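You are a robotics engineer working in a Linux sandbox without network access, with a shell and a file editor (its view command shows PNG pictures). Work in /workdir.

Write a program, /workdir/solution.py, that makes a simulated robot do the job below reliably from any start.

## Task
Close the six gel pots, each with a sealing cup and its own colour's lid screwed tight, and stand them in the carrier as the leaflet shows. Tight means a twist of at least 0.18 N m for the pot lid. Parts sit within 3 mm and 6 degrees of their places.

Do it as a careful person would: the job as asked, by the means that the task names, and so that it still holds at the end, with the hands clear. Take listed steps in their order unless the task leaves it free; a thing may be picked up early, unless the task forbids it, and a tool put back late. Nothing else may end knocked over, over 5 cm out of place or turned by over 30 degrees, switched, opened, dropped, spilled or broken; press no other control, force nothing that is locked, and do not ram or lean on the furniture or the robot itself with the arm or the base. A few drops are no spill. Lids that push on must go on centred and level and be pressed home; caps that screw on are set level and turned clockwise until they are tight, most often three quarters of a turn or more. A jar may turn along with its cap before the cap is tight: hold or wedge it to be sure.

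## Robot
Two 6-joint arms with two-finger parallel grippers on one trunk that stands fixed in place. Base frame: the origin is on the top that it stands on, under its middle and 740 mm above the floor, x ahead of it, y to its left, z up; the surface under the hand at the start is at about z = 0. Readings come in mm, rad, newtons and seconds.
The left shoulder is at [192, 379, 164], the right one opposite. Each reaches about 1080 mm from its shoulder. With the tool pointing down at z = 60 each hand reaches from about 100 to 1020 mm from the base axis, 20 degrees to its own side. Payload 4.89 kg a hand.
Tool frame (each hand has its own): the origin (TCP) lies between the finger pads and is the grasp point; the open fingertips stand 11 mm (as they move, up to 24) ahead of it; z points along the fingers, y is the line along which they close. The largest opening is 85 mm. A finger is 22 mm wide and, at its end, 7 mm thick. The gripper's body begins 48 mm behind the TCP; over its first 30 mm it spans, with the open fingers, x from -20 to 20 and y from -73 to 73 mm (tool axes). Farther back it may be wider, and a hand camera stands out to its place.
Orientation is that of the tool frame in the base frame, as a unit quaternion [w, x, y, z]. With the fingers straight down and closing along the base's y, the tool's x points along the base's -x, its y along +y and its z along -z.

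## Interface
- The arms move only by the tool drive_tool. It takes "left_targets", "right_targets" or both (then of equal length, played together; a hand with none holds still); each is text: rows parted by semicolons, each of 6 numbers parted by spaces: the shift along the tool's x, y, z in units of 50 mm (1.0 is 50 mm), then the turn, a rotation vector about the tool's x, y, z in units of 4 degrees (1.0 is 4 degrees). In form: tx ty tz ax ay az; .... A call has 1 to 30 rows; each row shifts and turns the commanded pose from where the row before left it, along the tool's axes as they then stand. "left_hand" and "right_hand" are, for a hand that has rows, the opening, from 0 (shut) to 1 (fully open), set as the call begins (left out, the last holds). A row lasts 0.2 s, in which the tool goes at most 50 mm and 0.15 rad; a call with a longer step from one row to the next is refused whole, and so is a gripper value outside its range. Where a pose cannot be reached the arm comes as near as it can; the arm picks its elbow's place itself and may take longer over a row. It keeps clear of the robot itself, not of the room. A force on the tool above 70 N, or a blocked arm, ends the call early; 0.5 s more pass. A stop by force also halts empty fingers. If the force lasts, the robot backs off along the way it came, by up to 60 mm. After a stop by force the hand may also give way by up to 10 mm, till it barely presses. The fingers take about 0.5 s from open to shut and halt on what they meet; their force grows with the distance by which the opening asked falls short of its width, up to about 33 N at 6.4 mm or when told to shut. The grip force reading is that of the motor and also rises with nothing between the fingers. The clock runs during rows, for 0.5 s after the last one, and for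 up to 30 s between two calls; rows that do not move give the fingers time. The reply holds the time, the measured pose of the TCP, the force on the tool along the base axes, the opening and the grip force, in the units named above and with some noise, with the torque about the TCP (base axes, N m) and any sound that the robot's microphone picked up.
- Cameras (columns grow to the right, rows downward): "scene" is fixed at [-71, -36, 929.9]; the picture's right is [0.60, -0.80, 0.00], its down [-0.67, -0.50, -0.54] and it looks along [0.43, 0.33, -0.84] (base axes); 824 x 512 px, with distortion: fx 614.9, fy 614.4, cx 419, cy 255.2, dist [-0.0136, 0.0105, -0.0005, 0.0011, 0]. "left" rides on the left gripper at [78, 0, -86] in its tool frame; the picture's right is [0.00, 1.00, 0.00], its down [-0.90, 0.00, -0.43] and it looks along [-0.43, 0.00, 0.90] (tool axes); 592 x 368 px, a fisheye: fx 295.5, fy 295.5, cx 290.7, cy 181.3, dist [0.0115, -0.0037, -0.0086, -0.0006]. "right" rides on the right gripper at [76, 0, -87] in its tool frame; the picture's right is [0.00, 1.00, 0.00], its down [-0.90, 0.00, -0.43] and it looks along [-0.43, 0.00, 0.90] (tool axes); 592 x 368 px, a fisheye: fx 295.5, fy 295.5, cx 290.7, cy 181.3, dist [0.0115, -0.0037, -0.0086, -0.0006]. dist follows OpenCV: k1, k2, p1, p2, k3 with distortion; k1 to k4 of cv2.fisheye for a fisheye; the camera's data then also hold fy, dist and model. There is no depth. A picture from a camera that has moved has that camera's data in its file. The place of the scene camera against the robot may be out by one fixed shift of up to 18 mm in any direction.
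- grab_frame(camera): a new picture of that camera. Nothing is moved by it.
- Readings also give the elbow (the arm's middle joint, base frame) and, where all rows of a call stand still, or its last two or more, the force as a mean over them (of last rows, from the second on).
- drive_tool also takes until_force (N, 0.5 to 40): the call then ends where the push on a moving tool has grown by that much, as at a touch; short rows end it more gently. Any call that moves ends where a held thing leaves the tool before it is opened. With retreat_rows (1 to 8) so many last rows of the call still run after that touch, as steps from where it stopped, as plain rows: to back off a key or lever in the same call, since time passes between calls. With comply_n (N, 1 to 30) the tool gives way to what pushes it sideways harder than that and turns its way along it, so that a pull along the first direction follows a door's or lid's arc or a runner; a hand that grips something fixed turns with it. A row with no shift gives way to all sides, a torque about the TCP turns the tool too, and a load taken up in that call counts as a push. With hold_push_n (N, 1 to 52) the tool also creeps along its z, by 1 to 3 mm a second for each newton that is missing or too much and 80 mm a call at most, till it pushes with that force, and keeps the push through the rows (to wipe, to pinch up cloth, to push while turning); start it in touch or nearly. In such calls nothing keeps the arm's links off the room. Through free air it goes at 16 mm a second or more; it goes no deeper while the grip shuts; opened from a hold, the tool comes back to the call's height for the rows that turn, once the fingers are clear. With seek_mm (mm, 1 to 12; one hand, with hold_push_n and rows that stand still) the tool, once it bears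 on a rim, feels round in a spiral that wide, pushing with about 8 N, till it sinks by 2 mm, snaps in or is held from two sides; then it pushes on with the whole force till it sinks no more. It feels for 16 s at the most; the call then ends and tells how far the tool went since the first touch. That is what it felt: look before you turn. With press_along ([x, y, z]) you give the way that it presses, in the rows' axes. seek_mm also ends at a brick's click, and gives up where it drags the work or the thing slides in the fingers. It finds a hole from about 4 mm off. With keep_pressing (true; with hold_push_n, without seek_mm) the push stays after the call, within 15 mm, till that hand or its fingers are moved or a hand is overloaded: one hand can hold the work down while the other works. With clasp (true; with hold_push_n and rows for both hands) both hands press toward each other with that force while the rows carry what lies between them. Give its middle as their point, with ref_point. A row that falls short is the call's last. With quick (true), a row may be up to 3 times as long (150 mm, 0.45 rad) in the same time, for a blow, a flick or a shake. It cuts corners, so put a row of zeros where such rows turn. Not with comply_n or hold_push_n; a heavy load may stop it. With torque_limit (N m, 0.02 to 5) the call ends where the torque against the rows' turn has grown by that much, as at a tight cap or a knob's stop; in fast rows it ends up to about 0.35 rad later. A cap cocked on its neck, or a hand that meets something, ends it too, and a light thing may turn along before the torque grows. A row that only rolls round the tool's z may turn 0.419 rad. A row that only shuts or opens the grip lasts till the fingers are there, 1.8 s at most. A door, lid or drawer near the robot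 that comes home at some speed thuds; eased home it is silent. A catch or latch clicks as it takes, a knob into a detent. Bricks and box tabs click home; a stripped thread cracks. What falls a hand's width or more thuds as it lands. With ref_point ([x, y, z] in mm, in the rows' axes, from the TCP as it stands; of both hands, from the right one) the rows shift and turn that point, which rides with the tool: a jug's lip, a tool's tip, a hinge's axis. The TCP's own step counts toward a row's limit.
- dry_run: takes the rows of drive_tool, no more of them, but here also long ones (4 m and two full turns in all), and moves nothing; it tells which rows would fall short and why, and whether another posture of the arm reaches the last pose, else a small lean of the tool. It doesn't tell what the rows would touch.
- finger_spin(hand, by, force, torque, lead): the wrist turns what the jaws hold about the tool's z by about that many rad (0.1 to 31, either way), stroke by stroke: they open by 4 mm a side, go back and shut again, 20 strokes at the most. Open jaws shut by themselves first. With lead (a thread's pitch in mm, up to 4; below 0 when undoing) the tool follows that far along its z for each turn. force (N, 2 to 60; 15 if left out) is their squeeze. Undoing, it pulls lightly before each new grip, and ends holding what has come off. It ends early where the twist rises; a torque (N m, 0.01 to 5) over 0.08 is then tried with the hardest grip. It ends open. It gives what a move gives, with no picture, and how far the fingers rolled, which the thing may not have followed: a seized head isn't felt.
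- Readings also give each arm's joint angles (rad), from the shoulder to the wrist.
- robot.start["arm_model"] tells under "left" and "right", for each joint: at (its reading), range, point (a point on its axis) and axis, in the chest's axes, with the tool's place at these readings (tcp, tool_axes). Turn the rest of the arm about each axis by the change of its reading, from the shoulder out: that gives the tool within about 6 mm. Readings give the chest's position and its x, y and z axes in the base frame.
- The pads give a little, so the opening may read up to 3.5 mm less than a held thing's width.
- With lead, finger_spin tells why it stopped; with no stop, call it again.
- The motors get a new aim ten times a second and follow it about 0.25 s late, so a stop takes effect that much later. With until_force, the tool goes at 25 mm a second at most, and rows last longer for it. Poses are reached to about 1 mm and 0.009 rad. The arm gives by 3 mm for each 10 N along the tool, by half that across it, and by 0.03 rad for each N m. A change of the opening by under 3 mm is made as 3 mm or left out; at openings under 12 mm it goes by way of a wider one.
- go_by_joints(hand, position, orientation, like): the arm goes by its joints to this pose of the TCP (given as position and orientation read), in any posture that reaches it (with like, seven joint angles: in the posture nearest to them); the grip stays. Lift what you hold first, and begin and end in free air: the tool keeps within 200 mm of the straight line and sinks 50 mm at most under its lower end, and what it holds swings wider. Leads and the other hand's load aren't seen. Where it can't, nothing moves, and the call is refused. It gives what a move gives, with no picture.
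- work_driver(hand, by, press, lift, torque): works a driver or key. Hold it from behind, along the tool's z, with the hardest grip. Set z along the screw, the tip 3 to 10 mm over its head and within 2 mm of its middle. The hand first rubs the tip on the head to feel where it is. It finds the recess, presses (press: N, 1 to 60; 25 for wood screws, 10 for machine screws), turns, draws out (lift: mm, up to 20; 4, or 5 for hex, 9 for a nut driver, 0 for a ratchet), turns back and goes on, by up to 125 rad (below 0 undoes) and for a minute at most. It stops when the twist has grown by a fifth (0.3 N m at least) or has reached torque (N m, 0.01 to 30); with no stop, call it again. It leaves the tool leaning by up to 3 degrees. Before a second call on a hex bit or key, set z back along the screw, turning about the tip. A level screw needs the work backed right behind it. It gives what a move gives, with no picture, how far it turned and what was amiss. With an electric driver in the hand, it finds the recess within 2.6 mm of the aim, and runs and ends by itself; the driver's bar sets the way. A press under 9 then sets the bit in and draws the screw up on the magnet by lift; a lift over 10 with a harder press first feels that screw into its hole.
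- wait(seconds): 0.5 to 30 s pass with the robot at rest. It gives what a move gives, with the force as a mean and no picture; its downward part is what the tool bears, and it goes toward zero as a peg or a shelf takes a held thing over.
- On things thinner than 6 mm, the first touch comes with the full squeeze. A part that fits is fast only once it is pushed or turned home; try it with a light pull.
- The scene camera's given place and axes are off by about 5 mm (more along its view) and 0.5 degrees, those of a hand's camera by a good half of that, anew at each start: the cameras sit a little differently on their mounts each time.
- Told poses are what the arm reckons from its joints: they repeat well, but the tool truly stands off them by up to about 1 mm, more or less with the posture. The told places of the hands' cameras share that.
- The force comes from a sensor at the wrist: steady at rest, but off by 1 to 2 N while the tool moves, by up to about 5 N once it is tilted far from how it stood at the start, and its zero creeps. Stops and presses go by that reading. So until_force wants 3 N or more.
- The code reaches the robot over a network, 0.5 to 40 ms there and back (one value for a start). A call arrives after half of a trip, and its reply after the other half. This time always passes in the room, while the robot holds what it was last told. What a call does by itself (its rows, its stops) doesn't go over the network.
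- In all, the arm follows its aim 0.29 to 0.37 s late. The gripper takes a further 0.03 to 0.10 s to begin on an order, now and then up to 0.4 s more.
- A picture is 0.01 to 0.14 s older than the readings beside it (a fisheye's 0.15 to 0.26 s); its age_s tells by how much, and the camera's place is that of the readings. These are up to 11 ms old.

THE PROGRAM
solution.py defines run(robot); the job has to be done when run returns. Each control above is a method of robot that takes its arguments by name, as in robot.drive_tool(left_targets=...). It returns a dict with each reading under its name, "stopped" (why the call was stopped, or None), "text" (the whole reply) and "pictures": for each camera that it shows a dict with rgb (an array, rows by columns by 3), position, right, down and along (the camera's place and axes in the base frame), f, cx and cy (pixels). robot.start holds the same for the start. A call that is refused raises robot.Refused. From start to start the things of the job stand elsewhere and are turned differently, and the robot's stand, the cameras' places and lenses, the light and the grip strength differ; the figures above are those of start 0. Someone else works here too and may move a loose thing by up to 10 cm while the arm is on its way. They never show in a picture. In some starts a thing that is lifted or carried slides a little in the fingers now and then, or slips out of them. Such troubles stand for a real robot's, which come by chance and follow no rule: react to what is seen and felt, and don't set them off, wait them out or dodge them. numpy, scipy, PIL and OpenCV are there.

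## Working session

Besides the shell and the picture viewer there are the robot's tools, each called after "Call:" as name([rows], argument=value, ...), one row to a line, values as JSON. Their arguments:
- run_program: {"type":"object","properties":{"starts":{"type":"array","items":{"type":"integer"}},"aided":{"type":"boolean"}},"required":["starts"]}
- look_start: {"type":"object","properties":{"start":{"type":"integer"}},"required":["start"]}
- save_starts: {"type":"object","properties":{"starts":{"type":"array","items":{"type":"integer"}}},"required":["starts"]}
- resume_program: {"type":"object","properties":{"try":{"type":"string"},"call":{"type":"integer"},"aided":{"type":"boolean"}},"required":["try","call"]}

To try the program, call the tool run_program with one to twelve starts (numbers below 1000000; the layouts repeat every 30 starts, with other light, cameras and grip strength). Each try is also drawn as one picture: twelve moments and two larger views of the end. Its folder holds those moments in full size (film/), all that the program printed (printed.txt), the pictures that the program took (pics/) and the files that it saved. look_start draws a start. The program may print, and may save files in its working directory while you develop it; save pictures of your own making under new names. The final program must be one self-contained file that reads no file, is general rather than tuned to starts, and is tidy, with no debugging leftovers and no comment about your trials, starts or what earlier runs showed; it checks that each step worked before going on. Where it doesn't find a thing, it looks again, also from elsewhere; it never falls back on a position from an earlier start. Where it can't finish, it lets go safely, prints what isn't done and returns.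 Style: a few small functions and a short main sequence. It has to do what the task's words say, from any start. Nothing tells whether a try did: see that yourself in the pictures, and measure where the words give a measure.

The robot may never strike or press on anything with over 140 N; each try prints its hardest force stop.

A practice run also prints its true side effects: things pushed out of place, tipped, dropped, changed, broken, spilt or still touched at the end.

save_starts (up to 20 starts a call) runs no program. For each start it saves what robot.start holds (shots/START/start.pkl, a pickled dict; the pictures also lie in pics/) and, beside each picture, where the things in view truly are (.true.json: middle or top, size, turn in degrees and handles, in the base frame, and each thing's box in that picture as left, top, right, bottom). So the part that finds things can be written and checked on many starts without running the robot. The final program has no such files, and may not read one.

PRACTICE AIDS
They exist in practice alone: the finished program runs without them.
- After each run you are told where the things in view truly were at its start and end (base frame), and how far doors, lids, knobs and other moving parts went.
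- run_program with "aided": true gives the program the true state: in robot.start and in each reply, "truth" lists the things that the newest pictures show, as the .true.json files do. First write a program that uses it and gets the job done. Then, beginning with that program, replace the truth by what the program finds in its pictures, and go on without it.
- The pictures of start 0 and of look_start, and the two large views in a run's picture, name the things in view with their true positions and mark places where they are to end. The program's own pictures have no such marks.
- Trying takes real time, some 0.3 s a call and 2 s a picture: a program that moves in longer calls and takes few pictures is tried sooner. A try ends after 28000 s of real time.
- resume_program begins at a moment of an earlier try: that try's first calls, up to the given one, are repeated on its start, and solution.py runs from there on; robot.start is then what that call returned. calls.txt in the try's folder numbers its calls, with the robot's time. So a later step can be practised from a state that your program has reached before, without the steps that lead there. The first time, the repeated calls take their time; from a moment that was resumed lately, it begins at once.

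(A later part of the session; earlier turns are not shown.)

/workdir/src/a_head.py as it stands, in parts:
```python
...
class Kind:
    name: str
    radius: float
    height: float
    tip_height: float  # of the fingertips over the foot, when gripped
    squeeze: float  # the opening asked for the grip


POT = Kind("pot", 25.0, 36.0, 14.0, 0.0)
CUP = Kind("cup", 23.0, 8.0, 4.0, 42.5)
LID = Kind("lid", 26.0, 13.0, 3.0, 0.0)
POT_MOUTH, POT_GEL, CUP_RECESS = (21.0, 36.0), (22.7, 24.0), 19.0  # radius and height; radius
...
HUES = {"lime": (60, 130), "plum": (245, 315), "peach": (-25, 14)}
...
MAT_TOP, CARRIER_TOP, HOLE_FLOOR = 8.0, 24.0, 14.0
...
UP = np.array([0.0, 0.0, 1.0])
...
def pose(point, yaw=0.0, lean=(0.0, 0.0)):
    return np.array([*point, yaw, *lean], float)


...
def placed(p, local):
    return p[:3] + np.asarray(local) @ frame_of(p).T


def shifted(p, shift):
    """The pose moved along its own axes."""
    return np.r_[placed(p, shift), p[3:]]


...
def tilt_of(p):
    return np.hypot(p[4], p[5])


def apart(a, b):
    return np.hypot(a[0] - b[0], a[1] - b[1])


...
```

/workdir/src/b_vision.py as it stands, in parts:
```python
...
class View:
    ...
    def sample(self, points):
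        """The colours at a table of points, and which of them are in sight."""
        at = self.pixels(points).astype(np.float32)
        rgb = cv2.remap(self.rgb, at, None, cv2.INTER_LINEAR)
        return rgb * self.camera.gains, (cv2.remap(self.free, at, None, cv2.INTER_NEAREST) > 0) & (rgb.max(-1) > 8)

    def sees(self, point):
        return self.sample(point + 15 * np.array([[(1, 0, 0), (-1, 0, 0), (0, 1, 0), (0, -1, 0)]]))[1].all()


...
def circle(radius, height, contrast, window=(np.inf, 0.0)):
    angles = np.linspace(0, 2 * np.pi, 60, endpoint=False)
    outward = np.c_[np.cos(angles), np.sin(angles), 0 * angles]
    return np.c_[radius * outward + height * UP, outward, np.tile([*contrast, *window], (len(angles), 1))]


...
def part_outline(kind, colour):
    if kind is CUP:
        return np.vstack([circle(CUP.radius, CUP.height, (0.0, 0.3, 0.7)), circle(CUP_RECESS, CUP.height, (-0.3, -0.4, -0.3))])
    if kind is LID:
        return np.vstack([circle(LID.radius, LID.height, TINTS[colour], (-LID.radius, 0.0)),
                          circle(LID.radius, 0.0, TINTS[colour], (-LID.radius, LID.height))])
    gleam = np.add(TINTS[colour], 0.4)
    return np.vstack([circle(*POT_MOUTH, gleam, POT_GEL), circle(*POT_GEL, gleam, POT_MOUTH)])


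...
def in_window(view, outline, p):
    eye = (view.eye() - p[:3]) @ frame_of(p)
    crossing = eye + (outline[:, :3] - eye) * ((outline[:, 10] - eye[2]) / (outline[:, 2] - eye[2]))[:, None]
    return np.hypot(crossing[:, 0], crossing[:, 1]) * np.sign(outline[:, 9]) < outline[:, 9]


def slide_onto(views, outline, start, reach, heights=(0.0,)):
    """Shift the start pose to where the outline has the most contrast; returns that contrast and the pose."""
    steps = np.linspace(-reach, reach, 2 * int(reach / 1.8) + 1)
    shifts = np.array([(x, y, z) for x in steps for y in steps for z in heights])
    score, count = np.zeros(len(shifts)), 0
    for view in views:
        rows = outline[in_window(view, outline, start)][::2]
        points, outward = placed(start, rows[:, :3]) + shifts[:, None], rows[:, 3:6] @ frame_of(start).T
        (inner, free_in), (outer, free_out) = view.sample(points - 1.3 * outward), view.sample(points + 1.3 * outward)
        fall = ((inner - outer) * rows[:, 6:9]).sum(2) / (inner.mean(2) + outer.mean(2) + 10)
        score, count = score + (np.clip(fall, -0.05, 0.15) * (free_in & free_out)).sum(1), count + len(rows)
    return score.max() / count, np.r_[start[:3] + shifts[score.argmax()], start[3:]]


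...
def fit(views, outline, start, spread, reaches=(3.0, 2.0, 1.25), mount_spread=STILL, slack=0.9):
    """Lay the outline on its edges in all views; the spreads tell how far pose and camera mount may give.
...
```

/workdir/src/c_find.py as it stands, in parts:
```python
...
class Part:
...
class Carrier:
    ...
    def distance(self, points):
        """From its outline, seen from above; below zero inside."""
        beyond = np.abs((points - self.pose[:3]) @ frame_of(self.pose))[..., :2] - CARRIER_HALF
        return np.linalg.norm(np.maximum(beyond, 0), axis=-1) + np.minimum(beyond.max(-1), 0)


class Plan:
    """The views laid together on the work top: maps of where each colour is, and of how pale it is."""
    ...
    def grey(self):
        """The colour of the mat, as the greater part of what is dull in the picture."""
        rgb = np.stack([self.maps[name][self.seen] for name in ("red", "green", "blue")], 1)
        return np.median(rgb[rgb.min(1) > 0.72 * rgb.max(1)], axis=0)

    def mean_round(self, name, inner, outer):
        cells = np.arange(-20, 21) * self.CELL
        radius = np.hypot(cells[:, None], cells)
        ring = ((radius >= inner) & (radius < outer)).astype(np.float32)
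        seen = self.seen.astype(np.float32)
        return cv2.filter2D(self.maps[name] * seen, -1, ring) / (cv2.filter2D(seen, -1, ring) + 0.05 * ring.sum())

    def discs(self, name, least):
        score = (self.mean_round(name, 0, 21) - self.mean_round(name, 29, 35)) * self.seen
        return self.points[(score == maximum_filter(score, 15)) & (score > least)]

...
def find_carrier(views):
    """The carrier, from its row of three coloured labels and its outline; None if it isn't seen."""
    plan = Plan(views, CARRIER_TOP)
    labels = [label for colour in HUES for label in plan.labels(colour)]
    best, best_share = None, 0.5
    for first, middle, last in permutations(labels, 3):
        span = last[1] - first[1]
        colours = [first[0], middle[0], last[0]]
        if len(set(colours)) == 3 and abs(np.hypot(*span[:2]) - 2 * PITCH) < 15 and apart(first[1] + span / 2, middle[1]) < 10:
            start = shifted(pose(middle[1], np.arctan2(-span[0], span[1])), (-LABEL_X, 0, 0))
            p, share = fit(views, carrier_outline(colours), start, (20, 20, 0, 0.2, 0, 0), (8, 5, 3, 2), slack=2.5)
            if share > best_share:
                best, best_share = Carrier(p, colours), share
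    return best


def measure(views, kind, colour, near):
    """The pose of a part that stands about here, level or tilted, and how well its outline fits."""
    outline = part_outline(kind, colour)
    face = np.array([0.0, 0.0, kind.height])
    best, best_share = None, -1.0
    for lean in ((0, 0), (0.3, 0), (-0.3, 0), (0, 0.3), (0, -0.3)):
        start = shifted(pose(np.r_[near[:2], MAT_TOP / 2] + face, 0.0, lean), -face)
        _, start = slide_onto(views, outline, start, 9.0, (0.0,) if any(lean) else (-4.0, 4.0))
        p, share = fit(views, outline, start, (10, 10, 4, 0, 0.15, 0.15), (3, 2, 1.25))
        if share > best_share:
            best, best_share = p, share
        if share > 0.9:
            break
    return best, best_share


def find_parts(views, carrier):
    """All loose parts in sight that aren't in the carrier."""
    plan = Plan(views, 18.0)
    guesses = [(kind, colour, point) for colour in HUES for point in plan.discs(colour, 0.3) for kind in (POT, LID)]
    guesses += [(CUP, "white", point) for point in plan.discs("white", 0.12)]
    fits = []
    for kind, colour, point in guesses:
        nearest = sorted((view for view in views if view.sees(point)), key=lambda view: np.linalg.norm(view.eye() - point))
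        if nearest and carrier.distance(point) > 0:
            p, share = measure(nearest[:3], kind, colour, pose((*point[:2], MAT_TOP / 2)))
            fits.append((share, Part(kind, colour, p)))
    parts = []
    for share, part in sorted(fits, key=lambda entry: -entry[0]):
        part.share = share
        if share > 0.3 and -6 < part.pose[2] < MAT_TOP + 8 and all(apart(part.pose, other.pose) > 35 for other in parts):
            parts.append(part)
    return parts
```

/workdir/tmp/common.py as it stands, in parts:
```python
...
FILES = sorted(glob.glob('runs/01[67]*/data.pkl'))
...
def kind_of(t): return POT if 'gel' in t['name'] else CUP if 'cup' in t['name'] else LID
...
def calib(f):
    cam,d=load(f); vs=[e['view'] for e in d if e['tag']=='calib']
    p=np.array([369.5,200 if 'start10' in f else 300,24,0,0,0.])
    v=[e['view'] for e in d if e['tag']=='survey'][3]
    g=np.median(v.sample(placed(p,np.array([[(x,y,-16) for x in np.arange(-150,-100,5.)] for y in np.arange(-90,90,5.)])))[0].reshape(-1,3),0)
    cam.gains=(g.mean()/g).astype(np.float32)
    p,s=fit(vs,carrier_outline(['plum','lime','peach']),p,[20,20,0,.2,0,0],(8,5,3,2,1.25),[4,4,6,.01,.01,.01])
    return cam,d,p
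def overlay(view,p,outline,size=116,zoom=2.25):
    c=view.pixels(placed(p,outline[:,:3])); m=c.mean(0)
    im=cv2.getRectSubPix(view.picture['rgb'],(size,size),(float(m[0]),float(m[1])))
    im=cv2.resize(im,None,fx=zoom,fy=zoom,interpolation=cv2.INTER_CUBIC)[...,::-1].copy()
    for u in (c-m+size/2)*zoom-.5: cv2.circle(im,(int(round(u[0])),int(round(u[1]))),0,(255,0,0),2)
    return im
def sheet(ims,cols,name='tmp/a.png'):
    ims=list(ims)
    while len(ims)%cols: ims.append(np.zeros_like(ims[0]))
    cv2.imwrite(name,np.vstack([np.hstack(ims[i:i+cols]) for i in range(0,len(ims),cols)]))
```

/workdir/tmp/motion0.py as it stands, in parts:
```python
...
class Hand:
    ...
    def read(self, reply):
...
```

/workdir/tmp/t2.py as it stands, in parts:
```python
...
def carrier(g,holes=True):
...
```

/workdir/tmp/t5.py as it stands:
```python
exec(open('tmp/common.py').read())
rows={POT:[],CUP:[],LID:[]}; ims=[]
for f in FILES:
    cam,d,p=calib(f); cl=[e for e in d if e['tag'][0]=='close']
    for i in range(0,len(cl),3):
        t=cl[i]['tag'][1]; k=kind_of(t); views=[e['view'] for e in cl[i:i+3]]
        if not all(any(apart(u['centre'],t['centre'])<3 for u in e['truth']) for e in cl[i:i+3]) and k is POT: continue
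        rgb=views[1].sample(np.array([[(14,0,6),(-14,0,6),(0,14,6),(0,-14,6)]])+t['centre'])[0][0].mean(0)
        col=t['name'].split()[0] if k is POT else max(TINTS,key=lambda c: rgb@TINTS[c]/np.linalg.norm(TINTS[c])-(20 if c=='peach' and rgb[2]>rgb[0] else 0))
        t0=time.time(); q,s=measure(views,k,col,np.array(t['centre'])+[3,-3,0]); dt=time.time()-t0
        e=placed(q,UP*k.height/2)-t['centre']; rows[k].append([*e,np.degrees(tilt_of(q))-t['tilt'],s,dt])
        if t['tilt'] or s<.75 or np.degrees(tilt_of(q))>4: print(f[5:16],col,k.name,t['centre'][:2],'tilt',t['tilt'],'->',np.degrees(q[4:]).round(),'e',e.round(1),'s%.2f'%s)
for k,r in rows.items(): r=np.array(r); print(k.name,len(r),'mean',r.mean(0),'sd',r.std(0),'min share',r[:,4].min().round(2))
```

```bash
cd /workdir; cat > tmp/t6.py <<'E'
exec(open('tmp/common.py').read())
st={}
for f in FILES:
    cam,d,p=calib(f); sv=[e['view'] for e in d if e['tag']=='survey']; g=Plan(sv,8.).grey(); cam.gains=(g.mean()/g).astype(np.float32)
    plan=Plan(sv,18.); T={}
    for e in d[:6]:
        for t in e['truth']: T[tuple(t['centre'])]=t
    for name,least in (('lime',.2),('plum',.2),('peach',.2),('white',.08)):
        sc=(plan.mean_round(name,0,21)-plan.mean_round(name,29,35))
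        for pt in plan.discs(name,least):
            i,j=int((pt[0]-WORK_X[0])/2),int((pt[1]-WORK_Y[0])/2)
            t=min(T.values(),key=lambda t:apart(t['centre'],pt)); dist=apart(t['centre'],pt)
            k=kind_of(t).name if dist<15 else ('lid' if name=='plum' and sc[i,j]>.7 and pt[1]<140 and pt[0]<545 else 'none')
            near=sorted((v for v in sv if v.sees(pt)),key=lambda v:np.linalg.norm(v.eye()-pt))[:3]
            if not near: continue
            ring=pt+np.array([circle(r,4,(0,0,0))[:,:3] for r in (9,13)])
            rgb=np.concatenate([v.sample(ring)[0].reshape(-1,3) for v in near]); sat=np.percentile(1-rgb.min(1)/rgb.max(1),65)
            st.setdefault((name,k),[]).append((sc[i,j],sat,dist if dist<15 else 0))
for k,v in sorted(st.items()): v=np.array(v); print(k,len(v),'score',np.percentile(v[:,0],[0,10,50,90,100]),'sat',np.percentile(v[:,1],[0,10,50,90,100]),'dist',v[:,2].max().round(1))
E
python tmp/t6.py
```

```text
('lime', 'lid') 20 score [0.79 0.83 0.88 0.9  0.91] sat [0.44 0.46 0.49 0.52 0.54] dist 3.0
('lime', 'none') 75 score [0.2  0.24 0.36 0.43 0.46] sat [0.02 0.07 0.43 0.5  0.54] dist 0.0
('lime', 'pot') 20 score [0.57 0.63 0.85 0.95 0.95] sat [0.3  0.38 0.41 0.45 0.48] dist 5.4
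('peach', 'lid') 20 score [0.85 0.88 0.9  0.92 0.93] sat [0.37 0.38 0.41 0.45 0.48] dist 5.8
('peach', 'none') 114 score [0.2  0.24 0.34 0.47 0.52] sat [0.01 0.06 0.42 0.47 0.53] dist 0.0
('peach', 'pot') 20 score [0.21 0.54 0.86 0.9  0.92] sat [0.28 0.31 0.35 0.42 0.43] dist 9.4
('plum', 'lid') 20 score [0.74 0.84 0.86 0.91 0.92] sat [0.29 0.34 0.39 0.44 0.46] dist 5.0
('plum', 'none') 34 score [0.21 0.22 0.23 0.33 0.38] sat [0.07 0.26 0.38 0.48 0.5 ] dist 0.0
('plum', 'pot') 20 score [0.56 0.71 0.87 0.91 0.92] sat [0.26 0.28 0.32 0.33 0.34] dist 8.1
('white', 'cup') 60 score [0.27 0.31 0.37 0.44 0.48] sat [0.03 0.03 0.04 0.11 0.18] dist 7.1
('white', 'lid') 25 score [0.1  0.14 0.25 0.4  0.45] sat [0.37 0.38 0.42 0.47 0.5 ] dist 8.2
('white', 'none') 960 score [0.08 0.09 0.14 0.27 0.43] sat [0.01 0.03 0.1  0.46 0.69] dist 0.0
('white', 'pot') 55 score [0.09 0.11 0.2  0.31 0.35] sat [0.26 0.29 0.35 0.42 0.46] dist 12.0
```

```bash
cd /workdir; cat > tmp/t6.py <<'E'
exec(open('tmp/common.py').read())
st={}
for f in FILES:
    cam,d,p=calib(f); sv=[e['view'] for e in d if e['tag']=='survey']; g=Plan(sv,8.).grey(); cam.gains=(g.mean()/g).astype(np.float32)
    plan=Plan(sv,18.); T={}; c=Carrier(p,[])
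    for e in d[:6]:
        for t in e['truth']: T[tuple(t['centre'])]=t
    for name,least in (('lime',.3),('plum',.3),('peach',.3),('white',.22)):
        sc=(plan.mean_round(name,0,21)-plan.mean_round(name,29,35))
        for pt in plan.discs(name,least):
            i,j=int((pt[0]-WORK_X[0])/2),int((pt[1]-WORK_Y[0])/2)
            t=min(T.values(),key=lambda t:apart(t['centre'],pt)); dist=apart(t['centre'],pt)
            k=kind_of(t).name if dist<15 else ('lid' if name=='plum' and sc[i,j]>.7 and pt[1]<140 and pt[0]<545 else 'none')
            near=sorted((v for v in sv if v.sees(pt)),key=lambda v:np.linalg.norm(v.eye()-pt))[:3]
            if not near or c.distance(pt)<0: continue
            r=[measure(near,kk,name,pt) for kk in ((CUP,CUP) if name=='white' else (POT,LID))[:1 if name=='white' else 2]]
            if k=='pot' and name!='white' and (r[0][1]<.75 or r[1][1]>r[0][1]): print(f[5:16],name,pt,t['tilt'],'sc %.2f'%sc[i,j],[(round(s,2),q[2].round()) for q,s in r])
            st.setdefault((name=='white',k),[]).append((r[0][1],r[-1][1]))
for k,v in sorted(st.items()): v=np.array(v); print(k,len(v),'as pot/cup',np.percentile(v[:,0],[0,10,50,90,100]),'as lid',np.percentile(v[:,1],[0,10,50,90,100]))
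E
time python tmp/t6.py
```

```text
016_start10 peach [530. 472.  18.] 16 sc 0.89 [(np.float64(0.85), np.float64(6.0)), (np.float64(0.89), np.float64(9.0))]Traceback (most recent call last):
  File "/workdir/tmp/t6.py", line 16, in <module>
    r=[measure(near,kk,name,pt) for kk in ((CUP,CUP) if name=='white' else (POT,LID))[:1 if name=='white' else 2]]
       ~~~~~~~^^^^^^^^^^^^^^^^^
  File "<string>", line 333, in measure
  File "<string>", line 197, in slide_onto
  File "<string>", line 141, in sample
cv2.error: OpenCV(4.12.0) /io/opencv/modules/imgproc/src/imgwarp.cpp:1703: error: (-215:Assertion failed) !_map1.empty() in function 'remap'


real	0m14.473s
user	0m13.967s
sys	0m0.630s
```

```bash
cd /workdir; python - <<'E'
s=open('src/b_vision.py').read()
s=s.replace('''    score, count = np.zeros(len(shifts)), 0
    for view in views:
        rows = outline[in_window(view, outline, start)][::2]
''','''    score, count = np.zeros(len(shifts)), 1
    for view in views:
        rows = outline[in_window(view, outline, start)][::2]
        if len(rows) == 0:
            continue
''')
open('src/b_vision.py','w').write(s)
E
sed -i "s/\[(round(s,2),q\[2\].round()) for q,s in r\]/['%.2f z%.0f'%(s,q[2]) for q,s in r]/" tmp/t6.py; time python tmp/t6.py
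```

```text
016_start10 peach [530. 472.  18.] 16 sc 0.89 ['0.85 z6', '0.89 z9']
016_start9/ peach [534. 558.  18.] 13 sc 0.90 ['0.91 z2', '0.96 z9']
017_start14 plum [536. 584.  18.] 14 sc 0.73 ['0.94 z1', '1.00 z10']
017_start23 plum [550. 658.  18.] 0 sc 0.88 ['0.99 z-1', '0.99 z5']
017_start24 peach [488. 474.  18.] 0 sc 0.83 ['0.85 z9', '0.91 z14']
(False, 'lid') 60 as pot/cup [0.56 0.59 0.65 0.71 0.8 ] as lid [0.92 0.96 1.   1.   1.  ]
(False, 'none') 123 as pot/cup [0.22 0.32 0.42 0.6  0.67] as lid [0.08 0.13 0.32 0.48 0.57]
(False, 'pot') 59 as pot/cup [0.81 0.86 0.93 0.99 1.  ] as lid [0.52 0.62 0.78 0.9  1.  ]
(True, 'cup') 60 as pot/cup [0.66 0.79 0.93 0.99 1.  ] as lid [0.66 0.79 0.93 0.99 1.  ]
(True, 'lid') 17 as pot/cup [0.28 0.29 0.32 0.38 0.39] as lid [0.28 0.29 0.32 0.38 0.39]
(True, 'none') 189 as pot/cup [0.   0.15 0.23 0.34 0.42] as lid [0.   0.15 0.23 0.34 0.42]
(True, 'pot') 20 as pot/cup [0.29 0.33 0.5  0.59 0.62] as lid [0.29 0.33 0.5  0.59 0.62]
real	2m2.864s
user	1m57.359s
sys	0m0.989s
```

```bash
cd /workdir; python - <<'E'
s=open('src/c_find.py').read()
s=s.replace("        if share > 0.9:\n","        if not 0.35 < best_share < 0.9:\n")
s=s.replace("        if share > best_share:\n            best, best_share = p, share","        if share > best_share + 0.03 * any(lean):\n            best, best_share = p, share")
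a=s.index('def find_parts')
s=s[:a]+'''def has_lettering(views, p):
    """Whether a pale line of print runs across the middle of the face, as on a lid."""
    strips = np.array([[(x, y, LID.height) for x in np.linspace(-11, 11, 12)] for y in (0, -7, 7)])
    points = np.concatenate([placed(np.r_[p[:3], yaw, p[4:]], strips) for yaw in np.arange(0, np.pi, 0.15)])
    paler = []
    for view in views:
        rgb, _ = view.sample(points)
        pale = np.median(rgb.min(2) / (rgb.max(2) + 1), axis=1).reshape(-1, 3)
        paler.append(pale[:, 0] - pale[:, 1:].max(1))
    return np.median(paler, axis=0).max()


def identify(views, colour, point):
    """The part that makes this patch of colour, or None."""
    views = sorted((view for view in views if view.sees(point)), key=lambda view: np.linalg.norm(view.eye() - point))[:3]
    for kind in ((LID, POT) if colour in HUES else (CUP,)) if views else ():
        p, share = measure(views, kind, colour, point)
        if share > kind.least_fit and -5 < p[2] < MAT_TOP + 5 and (kind is not LID or has_lettering(views, p) > 0.06):
            return Part(kind, colour, p)
    return None


def find_parts(views, carrier, around=(0.0, 0.0), radius=np.inf):
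    """The loose parts in sight that aren't in the carrier."""
    plan = Plan(views, 18.0)
    parts = []
    for colour, least in (*((colour, 0.3) for colour in HUES), ("white", 0.2)):
        for point in plan.discs(colour, least):
            if apart(point, around) < radius and carrier.distance(point) > 0 and all(apart(point, part.pose) > 35 for part in parts):
                parts += filter(None, [identify(views, colour, point)])
    return parts


'''
open('src/c_find.py','w').write(s)
s=open('src/a_head.py').read()
s=s.replace("for the grip\n","for the grip\n    least_fit: float  # the share of its outline that has to lie on edges\n")
s=s.replace("14.0, 0.0)","14.0, 0.0, 0.68)").replace("4.0, 42.5)","4.0, 42.5, 0.62)").replace("3.0, 0.0)","3.0, 0.0, 0.72)")
open('src/a_head.py','w').write(s)
E
cat > tmp/t4.py <<'E'
exec(open('tmp/common.py').read())
L=[]; hl=has_lettering
def has_lettering(v,p):
    r=hl(v,p); L.append(r); return r
for f in FILES:
    cam,d,p=calib(f); sv=[e['view'] for e in d if e['tag']=='survey']
    g=Plan(sv,8.).grey(); cam.gains=(g.mean()/g).astype(np.float32); c=Carrier(p,[])
    t2=time.time(); parts=find_parts(sv,c); t3=time.time()
    print(f[5:16],'time %.1f'%(t3-t2),[sum(q.kind is k for q in parts) for k in (POT,CUP,LID)],end=' ')
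    T={}
    for e in d[:6]:
        for t in e['truth']: T[tuple(t['centre'])]=t
    for q in parts:
        cen=placed(q.pose,UP*q.kind.height/2); t=min(T.values(),key=lambda t:apart(t['centre'],cen)); e=cen-t['centre']
        ok=kind_of(t) is q.kind and np.linalg.norm(e)<5 and (q.kind is not POT or q.colour in t['name'])
        if str(q)!='plum lid' and (not ok or abs(np.degrees(tilt_of(q.pose))-t['tilt'])>7): print('|',q,cen.round(),'tilt %.0f'%np.degrees(tilt_of(q.pose)),(t['name'],e.round(1),t['tilt']) if np.linalg.norm(e)<30 else '',end='')
    cl=[e for e in d if e['tag'][0]=='close']; miss=[]
    for i in range(0,len(cl),3):
        t=cl[i]['tag'][1]; ps=find_parts([e['view'] for e in cl[i:i+2]],c,t['centre'],30)
        if not(len(ps)==1 and ps[0].kind is kind_of(t) and abs(np.degrees(tilt_of(ps[0].pose))-t['tilt'])<6): miss.append((i,t['name'],t['tilt'],[(str(q),round(np.degrees(tilt_of(q.pose)))) for q in ps]))
    print('close:',miss)
print(np.sort(L)[:60])
E
time python tmp/t4.py
```

```text
016_start10 time 5.7 [6, 6, 5] | lime lid [479.  26.  16.] tilt 11 ('pot lid', array([-0.9, -0.7,  1.2]), 0)close: [(0, 'lime gel pot', 0, [('lime lid', 20)]), (21, 'pot lid', 0, [])]
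016_start21 time 5.4 [6, 6, 5] close: []
016_start5/ time 5.4 [6, 6, 5] | white cup [274. 637.   8.] tilt 16 ('sealing cup', array([-0.2, -1.3, -4. ]), 0)close: [(21, 'pot lid', 16, [('peach lid', 5)])]
016_start9/ time 7.2 [6, 6, 5] close: [(18, 'pot lid', 0, [('lime lid', 14)])]
017_start14 time 5.9 [6, 6, 5] | lime lid [450. 119.  16.] tilt 9 ('pot lid', array([-0.1, -0.7,  1.4]), 0)close: []
017_start16 time 5.9 [7, 6, 5] | plum pot [378. 120.  19.] tilt 17 close: []
017_start23 time 4.7 [6, 6, 6] | lime lid [451. 121.  15.] tilt 7 ('pot lid', array([1. , 0.8, 0.4]), 0)close: []
017_start24 time 6.9 [6, 6, 6] | lime lid [375.  51.  16.] tilt 9 ('pot lid', array([-0.3,  1. ,  1.4]), 0)close: [(0, 'lime gel pot', 0, [('lime lid', 25)])]
017_start26 time 6.8 [6, 6, 6] close: []
017_start3/ time 4.2 [5, 6, 5] close: [(0, 'lime gel pot', 0, []), (18, 'pot lid', 0, [])]
[-0.01 -0.01 -0.01 -0.   -0.   -0.   -0.   -0.   -0.   -0.   -0.   -0.   -0.   -0.   -0.   -0.   -0.   -0.   -0.   -0.   -0.   -0.   -0.   -0.    0.    0.    0.    0.
  0.    0.    0.    0.    0.    0.    0.    0.    0.    0.    0.    0.    0.    0.    0.    0.    0.    0.    0.    0.    0.    0.    0.    0.    0.    0.01  0.01  0.01
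  0.01  0.01  0.01  0.01]
real	1m40.329s
user	1m33.332s
sys	0m1.654s
```

```bash
cd /workdir; cat > tmp/t7.py <<'E'
exec(open('tmp/common.py').read())
ims=[]
for f,i in (('016_start10',0),('016_start10',21),('016_start5',21),('016_start9',18),('017_start24',0),('017_start3',0),('017_start3',18),('017_start26',0)):
    cam,d,p=calib('runs/%s/data.pkl'%f); sv=[e['view'] for e in d if e['tag']=='survey']; g=Plan(sv,8.).grey(); cam.gains=(g.mean()/g).astype(np.float32)
    cl=[e for e in d if e['tag'][0]=='close']; t=cl[i]['tag'][1]; vs=[e['view'] for e in cl[i:i+3]]; k=kind_of(t)
    plan=Plan(vs[:2],18.); c=[(col,pt) for col in HUES for pt in plan.discs(col,.15) if apart(pt,t['centre'])<30]
    for col,pt in c:
        out=[measure(vs[:2],kk,col,pt) for kk in (LID,POT)]
        print(f,i,t['name'],t['centre'],t['tilt'],col,pt,[(q[2].round(1).item(),np.degrees(q[4:]).round().tolist(),round(float(s),2)) for q,s in out],'letter %.2f'%has_lettering(vs[:2],out[0][0]))
    q=out[k is POT][0]; o=part_outline(k,col)
    ims+=[overlay(v,q,o[in_window(v,o,q)],96,2.7) for v in vs]
sheet(ims,6)
E
python tmp/t7.py
```

```text
016_start10 0 lime gel pot [453.0, 558.0, 26.0] 0 lime [456. 558.  18.] [(1.6, [2.0, -20.0], 0.8), (5.6, [-0.0, -1.0], 0.89)] letter 0.06
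016_start10 21 pot lid [375.0, -50.0, 15.0] 0 lime [374. -50.  18.] [(11.0, [-0.0, 18.0], 0.95), (25.0, [-0.0, 18.0], 0.48)] letter 0.01
016_start5 21 pot lid [347.0, -65.0, 13.0] 16 peach [346. -66.  18.] [(6.2, [-0.0, 5.0], 0.86), (14.1, [-0.0, -27.0], 0.54)] letter 0.19
016_start9 18 pot lid [375.0, 50.0, 15.0] 0 lime [374.  50.  18.] [(10.5, [2.0, 14.0], 0.93), (4.8, [6.0, 20.0], 0.55)] letter 0.13
017_start24 0 lime gel pot [465.0, 737.0, 18.0] 0 lime [468. 740.  18.] [(3.9, [15.0, -20.0], 0.72), (2.1, [1.0, 1.0], 0.78)] letter 0.08
017_start3 0 lime gel pot [391.0, 727.0, 18.0] 0 lime [390. 728.  18.] [(0.4, [-12.0, -11.0], 0.68), (2.0, [10.0, 1.0], 0.61)] letter 0.17
017_start3 18 pot lid [375.0, 50.0, 15.0] 0 lime [376.  50.  18.] [(10.3, [-1.0, 18.0], 0.95), (23.2, [1.0, 17.0], 0.53)] letter 0.00
017_start26 0 plum gel pot [353.0, 676.0, 23.0] 13 plum [356. 676.  18.] [(2.6, [-0.0, -17.0], 0.8), (2.1, [-14.0, 0.0], 0.88)] letter -0.00
```

View /workdir/tmp/a.png

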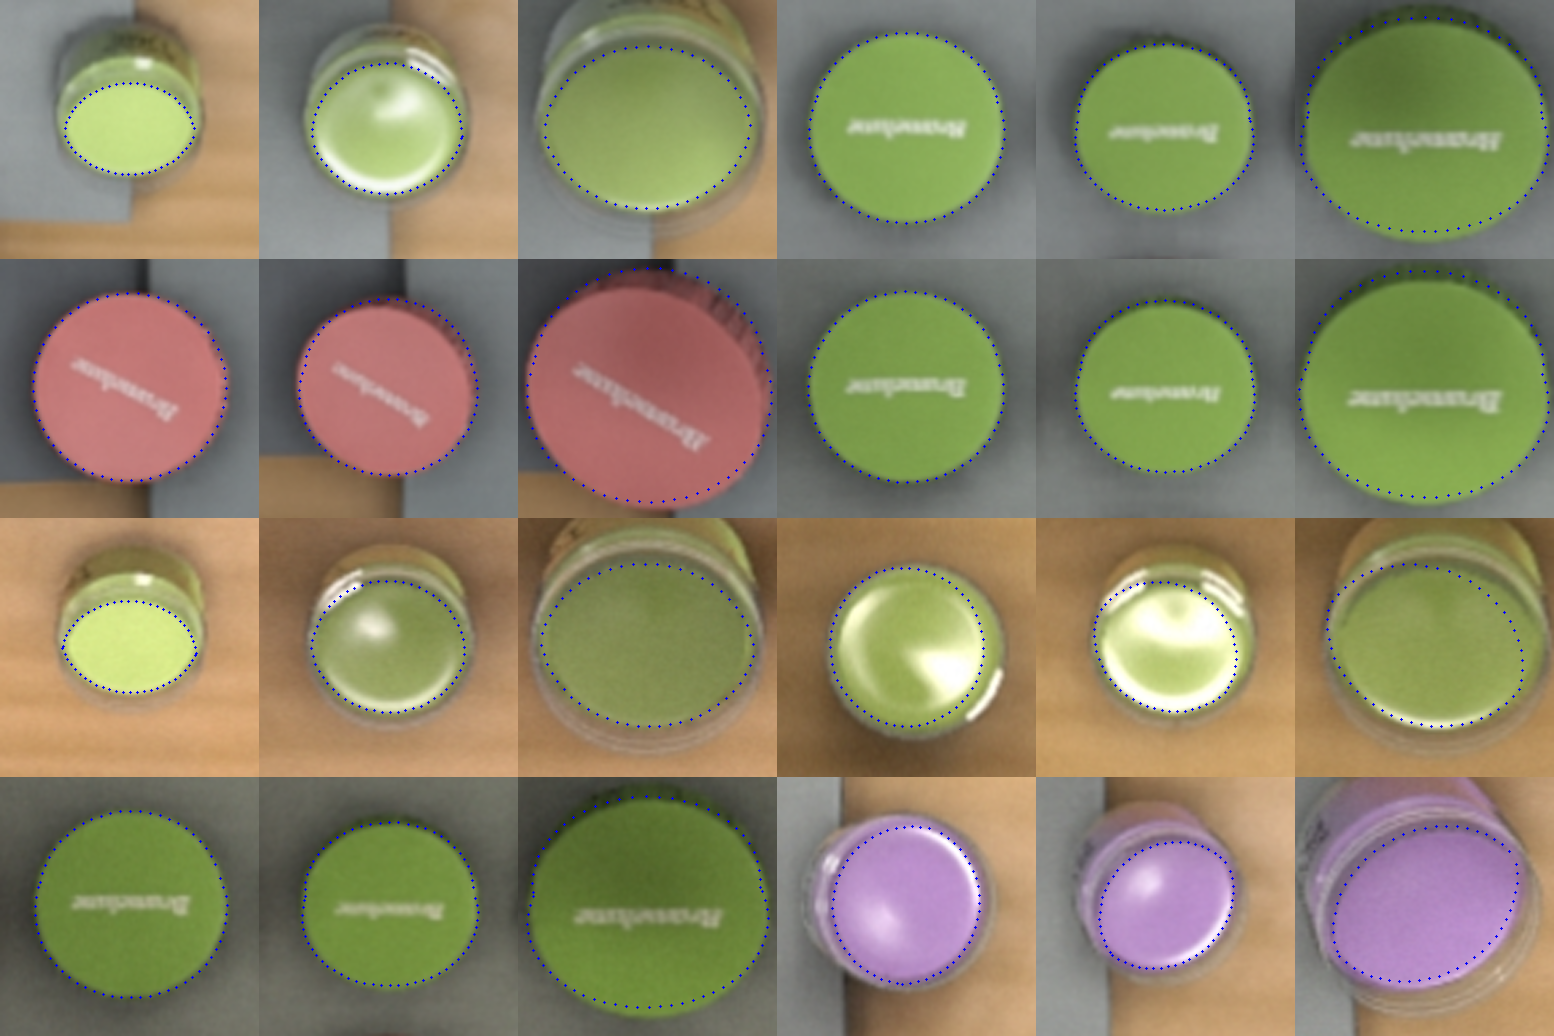

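```bash
cd /workdir; python - <<'E'
s=open('src/b_vision.py').read()
s=s.replace("circle(LID.radius, 0.0, TINTS[colour], (-LID.radius, LID.height))])","circle(LID.radius, LID.height, np.multiply(TINTS[colour], 0.4) + 0.3, (LID.radius, 0.0))])")
s=s.replace('''def slide_onto(views, outline, start, reach, heights=(0.0,)):
    """Shift the start pose to where the outline has the most contrast; returns that contrast and the pose."""''','''def slide_onto(views, outline, start, reach, heights=(0.0,)):
    """The start pose, shifted to where the outline has the most contrast."""''')
s=s.replace("    score, count = np.zeros(len(shifts)), 1\n","    score = np.zeros(len(shifts))\n").replace("score, count = score + (np.clip(fall, -0.05, 0.15) * (free_in & free_out)).sum(1), count + len(rows)","score += (np.clip(fall, -0.05, 0.15) * (free_in & free_out)).sum(1)").replace("return score.max() / count, np.r_","return np.r_")
open('src/b_vision.py','w').write(s)
s=open('src/c_find.py').read()
a=s.index('def measure('); b=s.index('def has_lettering')
s=s[:a]+'''def measure(views, kind, colour, near):
    """The pose of a part that rests about here, and how well its outline fits.

    It stands level on the mat or on the table, or tilted over the mat's edge.
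    """
    outline, face = part_outline(kind, colour), kind.height * UP
    slope = 0.36 if kind is CUP else 0.23
    rests = [(MAT_TOP, (0, 0)), (0.0, (0, 0))] + [(6.0, lean) for lean in ((slope, 0), (-slope, 0), (0, slope), (0, -slope))]
    best, best_share, best_merit = None, 0.0, -1.0
    for height, lean in rests:
        start = slide_onto(views, outline, shifted(pose(np.r_[near[:2], height] + face, 0.0, lean), -face), 9.0)
        spread = (10, 10, 1.0, 0, 0.1, 0.1) if any(lean) else (10, 10, 0.3, 0, 0, 0)
        p, share = fit(views, outline, start, spread, (3, 2, 1.25))
        merit = share - (0.1 if any(lean) else 0.0)
        if merit > best_merit:
            best, best_share, best_merit = p, share, merit
        if share > 0.88:
            break
    return best, best_share


'''+s[b:]
s=s.replace("np.median(paler, axis=0).max()","np.min(paler, axis=0).max()")
open('src/c_find.py','w').write(s)
E
sed -i 's/^print(np.sort(L).*/print(np.sort(L))/' tmp/t4.py; (python tmp/t5.py > tmp/o5.txt &) ; time python tmp/t4.py; cat tmp/o5.txt
```

```text
016_start10 time 17.1 [6, 6, 6] | peach lid [ 191. -201.   12.] tilt 0 ('pot lid', array([-2.1,  2.3,  4.6]), 0)| peach pot [527. 472.  23.] tilt 0 ('peach gel pot', array([-3.7, -1.3, -1. ]), 16)close: []
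016_start21 time 9.0 [6, 6, 6] | lime pot [495. 681.  17.] tilt 13 ('lime gel pot', array([-0.1, -0.9, -4.9]), 11)close: []
016_start5/ time 8.9 [6, 6, 5] close: [(21, 'pot lid', 16, [('peach lid', 0)])]
016_start9/ time 15.7 [6, 6, 6] close: []
017_start14 time 11.0 [6, 6, 5] | plum pot [532. 585.  18.] tilt 0 ('plum gel pot', array([-1.8,  1.9, -5. ]), 14)| peach lid [455. -69.  13.] tilt 0 ('pot lid', array([-0.9, -1.3,  0.1]), 14)close: []
017_start16 time 10.8 [6, 6, 6] close: []
017_start23 time 6.9 [7, 6, 6] | lime pot [571. 156.  28.] tilt 12 | peach lid [305. -82.  13.] tilt 0 ('pot lid', array([ 0.7, -0. ,  1.6]), 10)close: []
017_start24 time 12.4 [6, 6, 3] | plum pot [378. 619.  20.] tilt 0 ('plum gel pot', array([ 2.6, -0.6, -6.3]), 0)close: []
017_start26 time 9.4 [6, 6, 5] close: []
017_start3/ time 7.8 [5, 6, 6] close: []
[-0.04 -0.04 -0.03 -0.02 -0.02 -0.02 -0.02 -0.02 -0.02 -0.02 -0.02 -0.02 -0.01 -0.01 -0.01 -0.01 -0.01 -0.01 -0.01 -0.01 -0.01 -0.01 -0.01 -0.01 -0.01 -0.01 -0.   -0.
 -0.   -0.   -0.   -0.   -0.   -0.   -0.   -0.   -0.   -0.   -0.   -0.   -0.   -0.   -0.   -0.   -0.   -0.   -0.    0.    0.    0.    0.    0.    0.    0.    0.    0.
  0.05  0.05  0.07  0.08  0.08  0.09  0.09  0.09  0.11  0.11  0.11  0.12  0.12  0.12  0.12  0.13  0.13  0.13  0.13  0.13  0.14  0.14  0.14  0.15  0.15  0.15  0.16  0.16
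  0.16  0.17  0.17  0.17  0.17  0.18  0.18  0.18  0.18  0.18  0.19  0.19  0.19  0.19  0.19  0.19  0.19  0.2   0.2   0.2   0.2   0.21  0.21  0.21  0.22  0.22  0.22  0.22
  0.22  0.23  0.23  0.23  0.23  0.24  0.25  0.25  0.25  0.26  0.3   0.3   0.32  0.33  0.33  0.34  0.34  0.34  0.34  0.35]
016_start10 peach pot [531.0, 473.0] tilt 16 -> [-1. 15.] e [-0.2  0.3 -0.7] s0.93
016_start21 plum pot [365.0, 675.0] tilt 13 -> [-15.   1.] e [-2.8 -0.4  2.3] s0.76
016_start21 peach cup [239.0, -65.0] tilt 21 -> [21. -0.] e [-1.6  0.3  0. ] s0.99
016_start5/ lime pot [540.0, 620.0] tilt 12 -> [-1. 11.] e [-1.2 -1.5  0.7] s0.92
016_start5/ peach cup [197.0, 484.0] tilt 24 -> [ -0. -24.] e [-0.1 -1.   1.3] s0.94
016_start5/ peach cup [197.0, 484.0] tilt 24 -> [ -0. -24.] e [-0.  -1.   0.6] s0.99
016_start5/ peach lid [347.0, -65.0] tilt 16 -> [14.  0.] e [ 0.  -0.9  0.4] s0.76
016_start9/ peach pot [537.0, 558.0] tilt 13 -> [-0. 12.] e [-1.8  0.1  0.4] s0.91
016_start9/ peach cup [264.0, -63.0] tilt 23 -> [23. -0.] e [-1.5  0.3 -0.1] s0.98
017_start14 plum pot [534.0, 583.0] tilt 14 -> [-0. 14.] e [0.1 0.6 0.9] s0.89
017_start14 peach lid [456.0, -68.0] tilt 14 -> [13. -1.] e [0.3 0.4 0.2] s0.93
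017_start23 plum lid [505.0, -66.0] tilt 12 -> [11.  4.] e [0.8 1.4 0.4] s0.99
017_start24 lime pot [465.0, 737.0] tilt 0 -> [0. 0.] e [-0.2  0.1  0.9] s0.74
017_start24 peach cup [198.0, -4.0] tilt 24 -> [ -0. -24.] e [-0.2  1.3 -0.5] s1.00
017_start24 plum lid [488.0, -64.0] tilt 16 -> [15. -0.] e [-0.   1.4 -1.1] s0.99
017_start26 plum pot [353.0, 676.0] tilt 13 -> [-15.  -0.] e [ 1.1 -0.9 -0.6] s0.75
017_start26 peach lid [529.0, -43.0] tilt 12 -> [ 2. 11.] e [ 0.7 -0.6  0.4] s0.93
017_start3/ lime pot [391.0, 727.0] tilt 0 -> [ -0. -15.] e [-0.6 -0.3  0.2] s0.68
017_start3/ peach cup [269.0, 668.0] tilt 18 -> [-18.  -0.] e [ 0.4 -0.1 -0.4] s1.00
pot 28 mean [ 0.11  0.11 -0.08  0.57  0.82  0.24] sd [1.07 0.85 0.96 2.86 0.06 0.13] min share 0.68
cup 30 mean [0.07 0.3  0.27 0.03 0.98 0.08] sd [1.01 0.66 0.48 0.12 0.04 0.1 ] min share 0.81
lid 20 mean [-0.17  0.34 -0.21 -0.24  0.97  0.09] sd [1.03 0.71 0.41 0.57 0.05 0.14] min share 0.76
real	2m27.978s
user	2m12.930s
sys	0m1.236s
```

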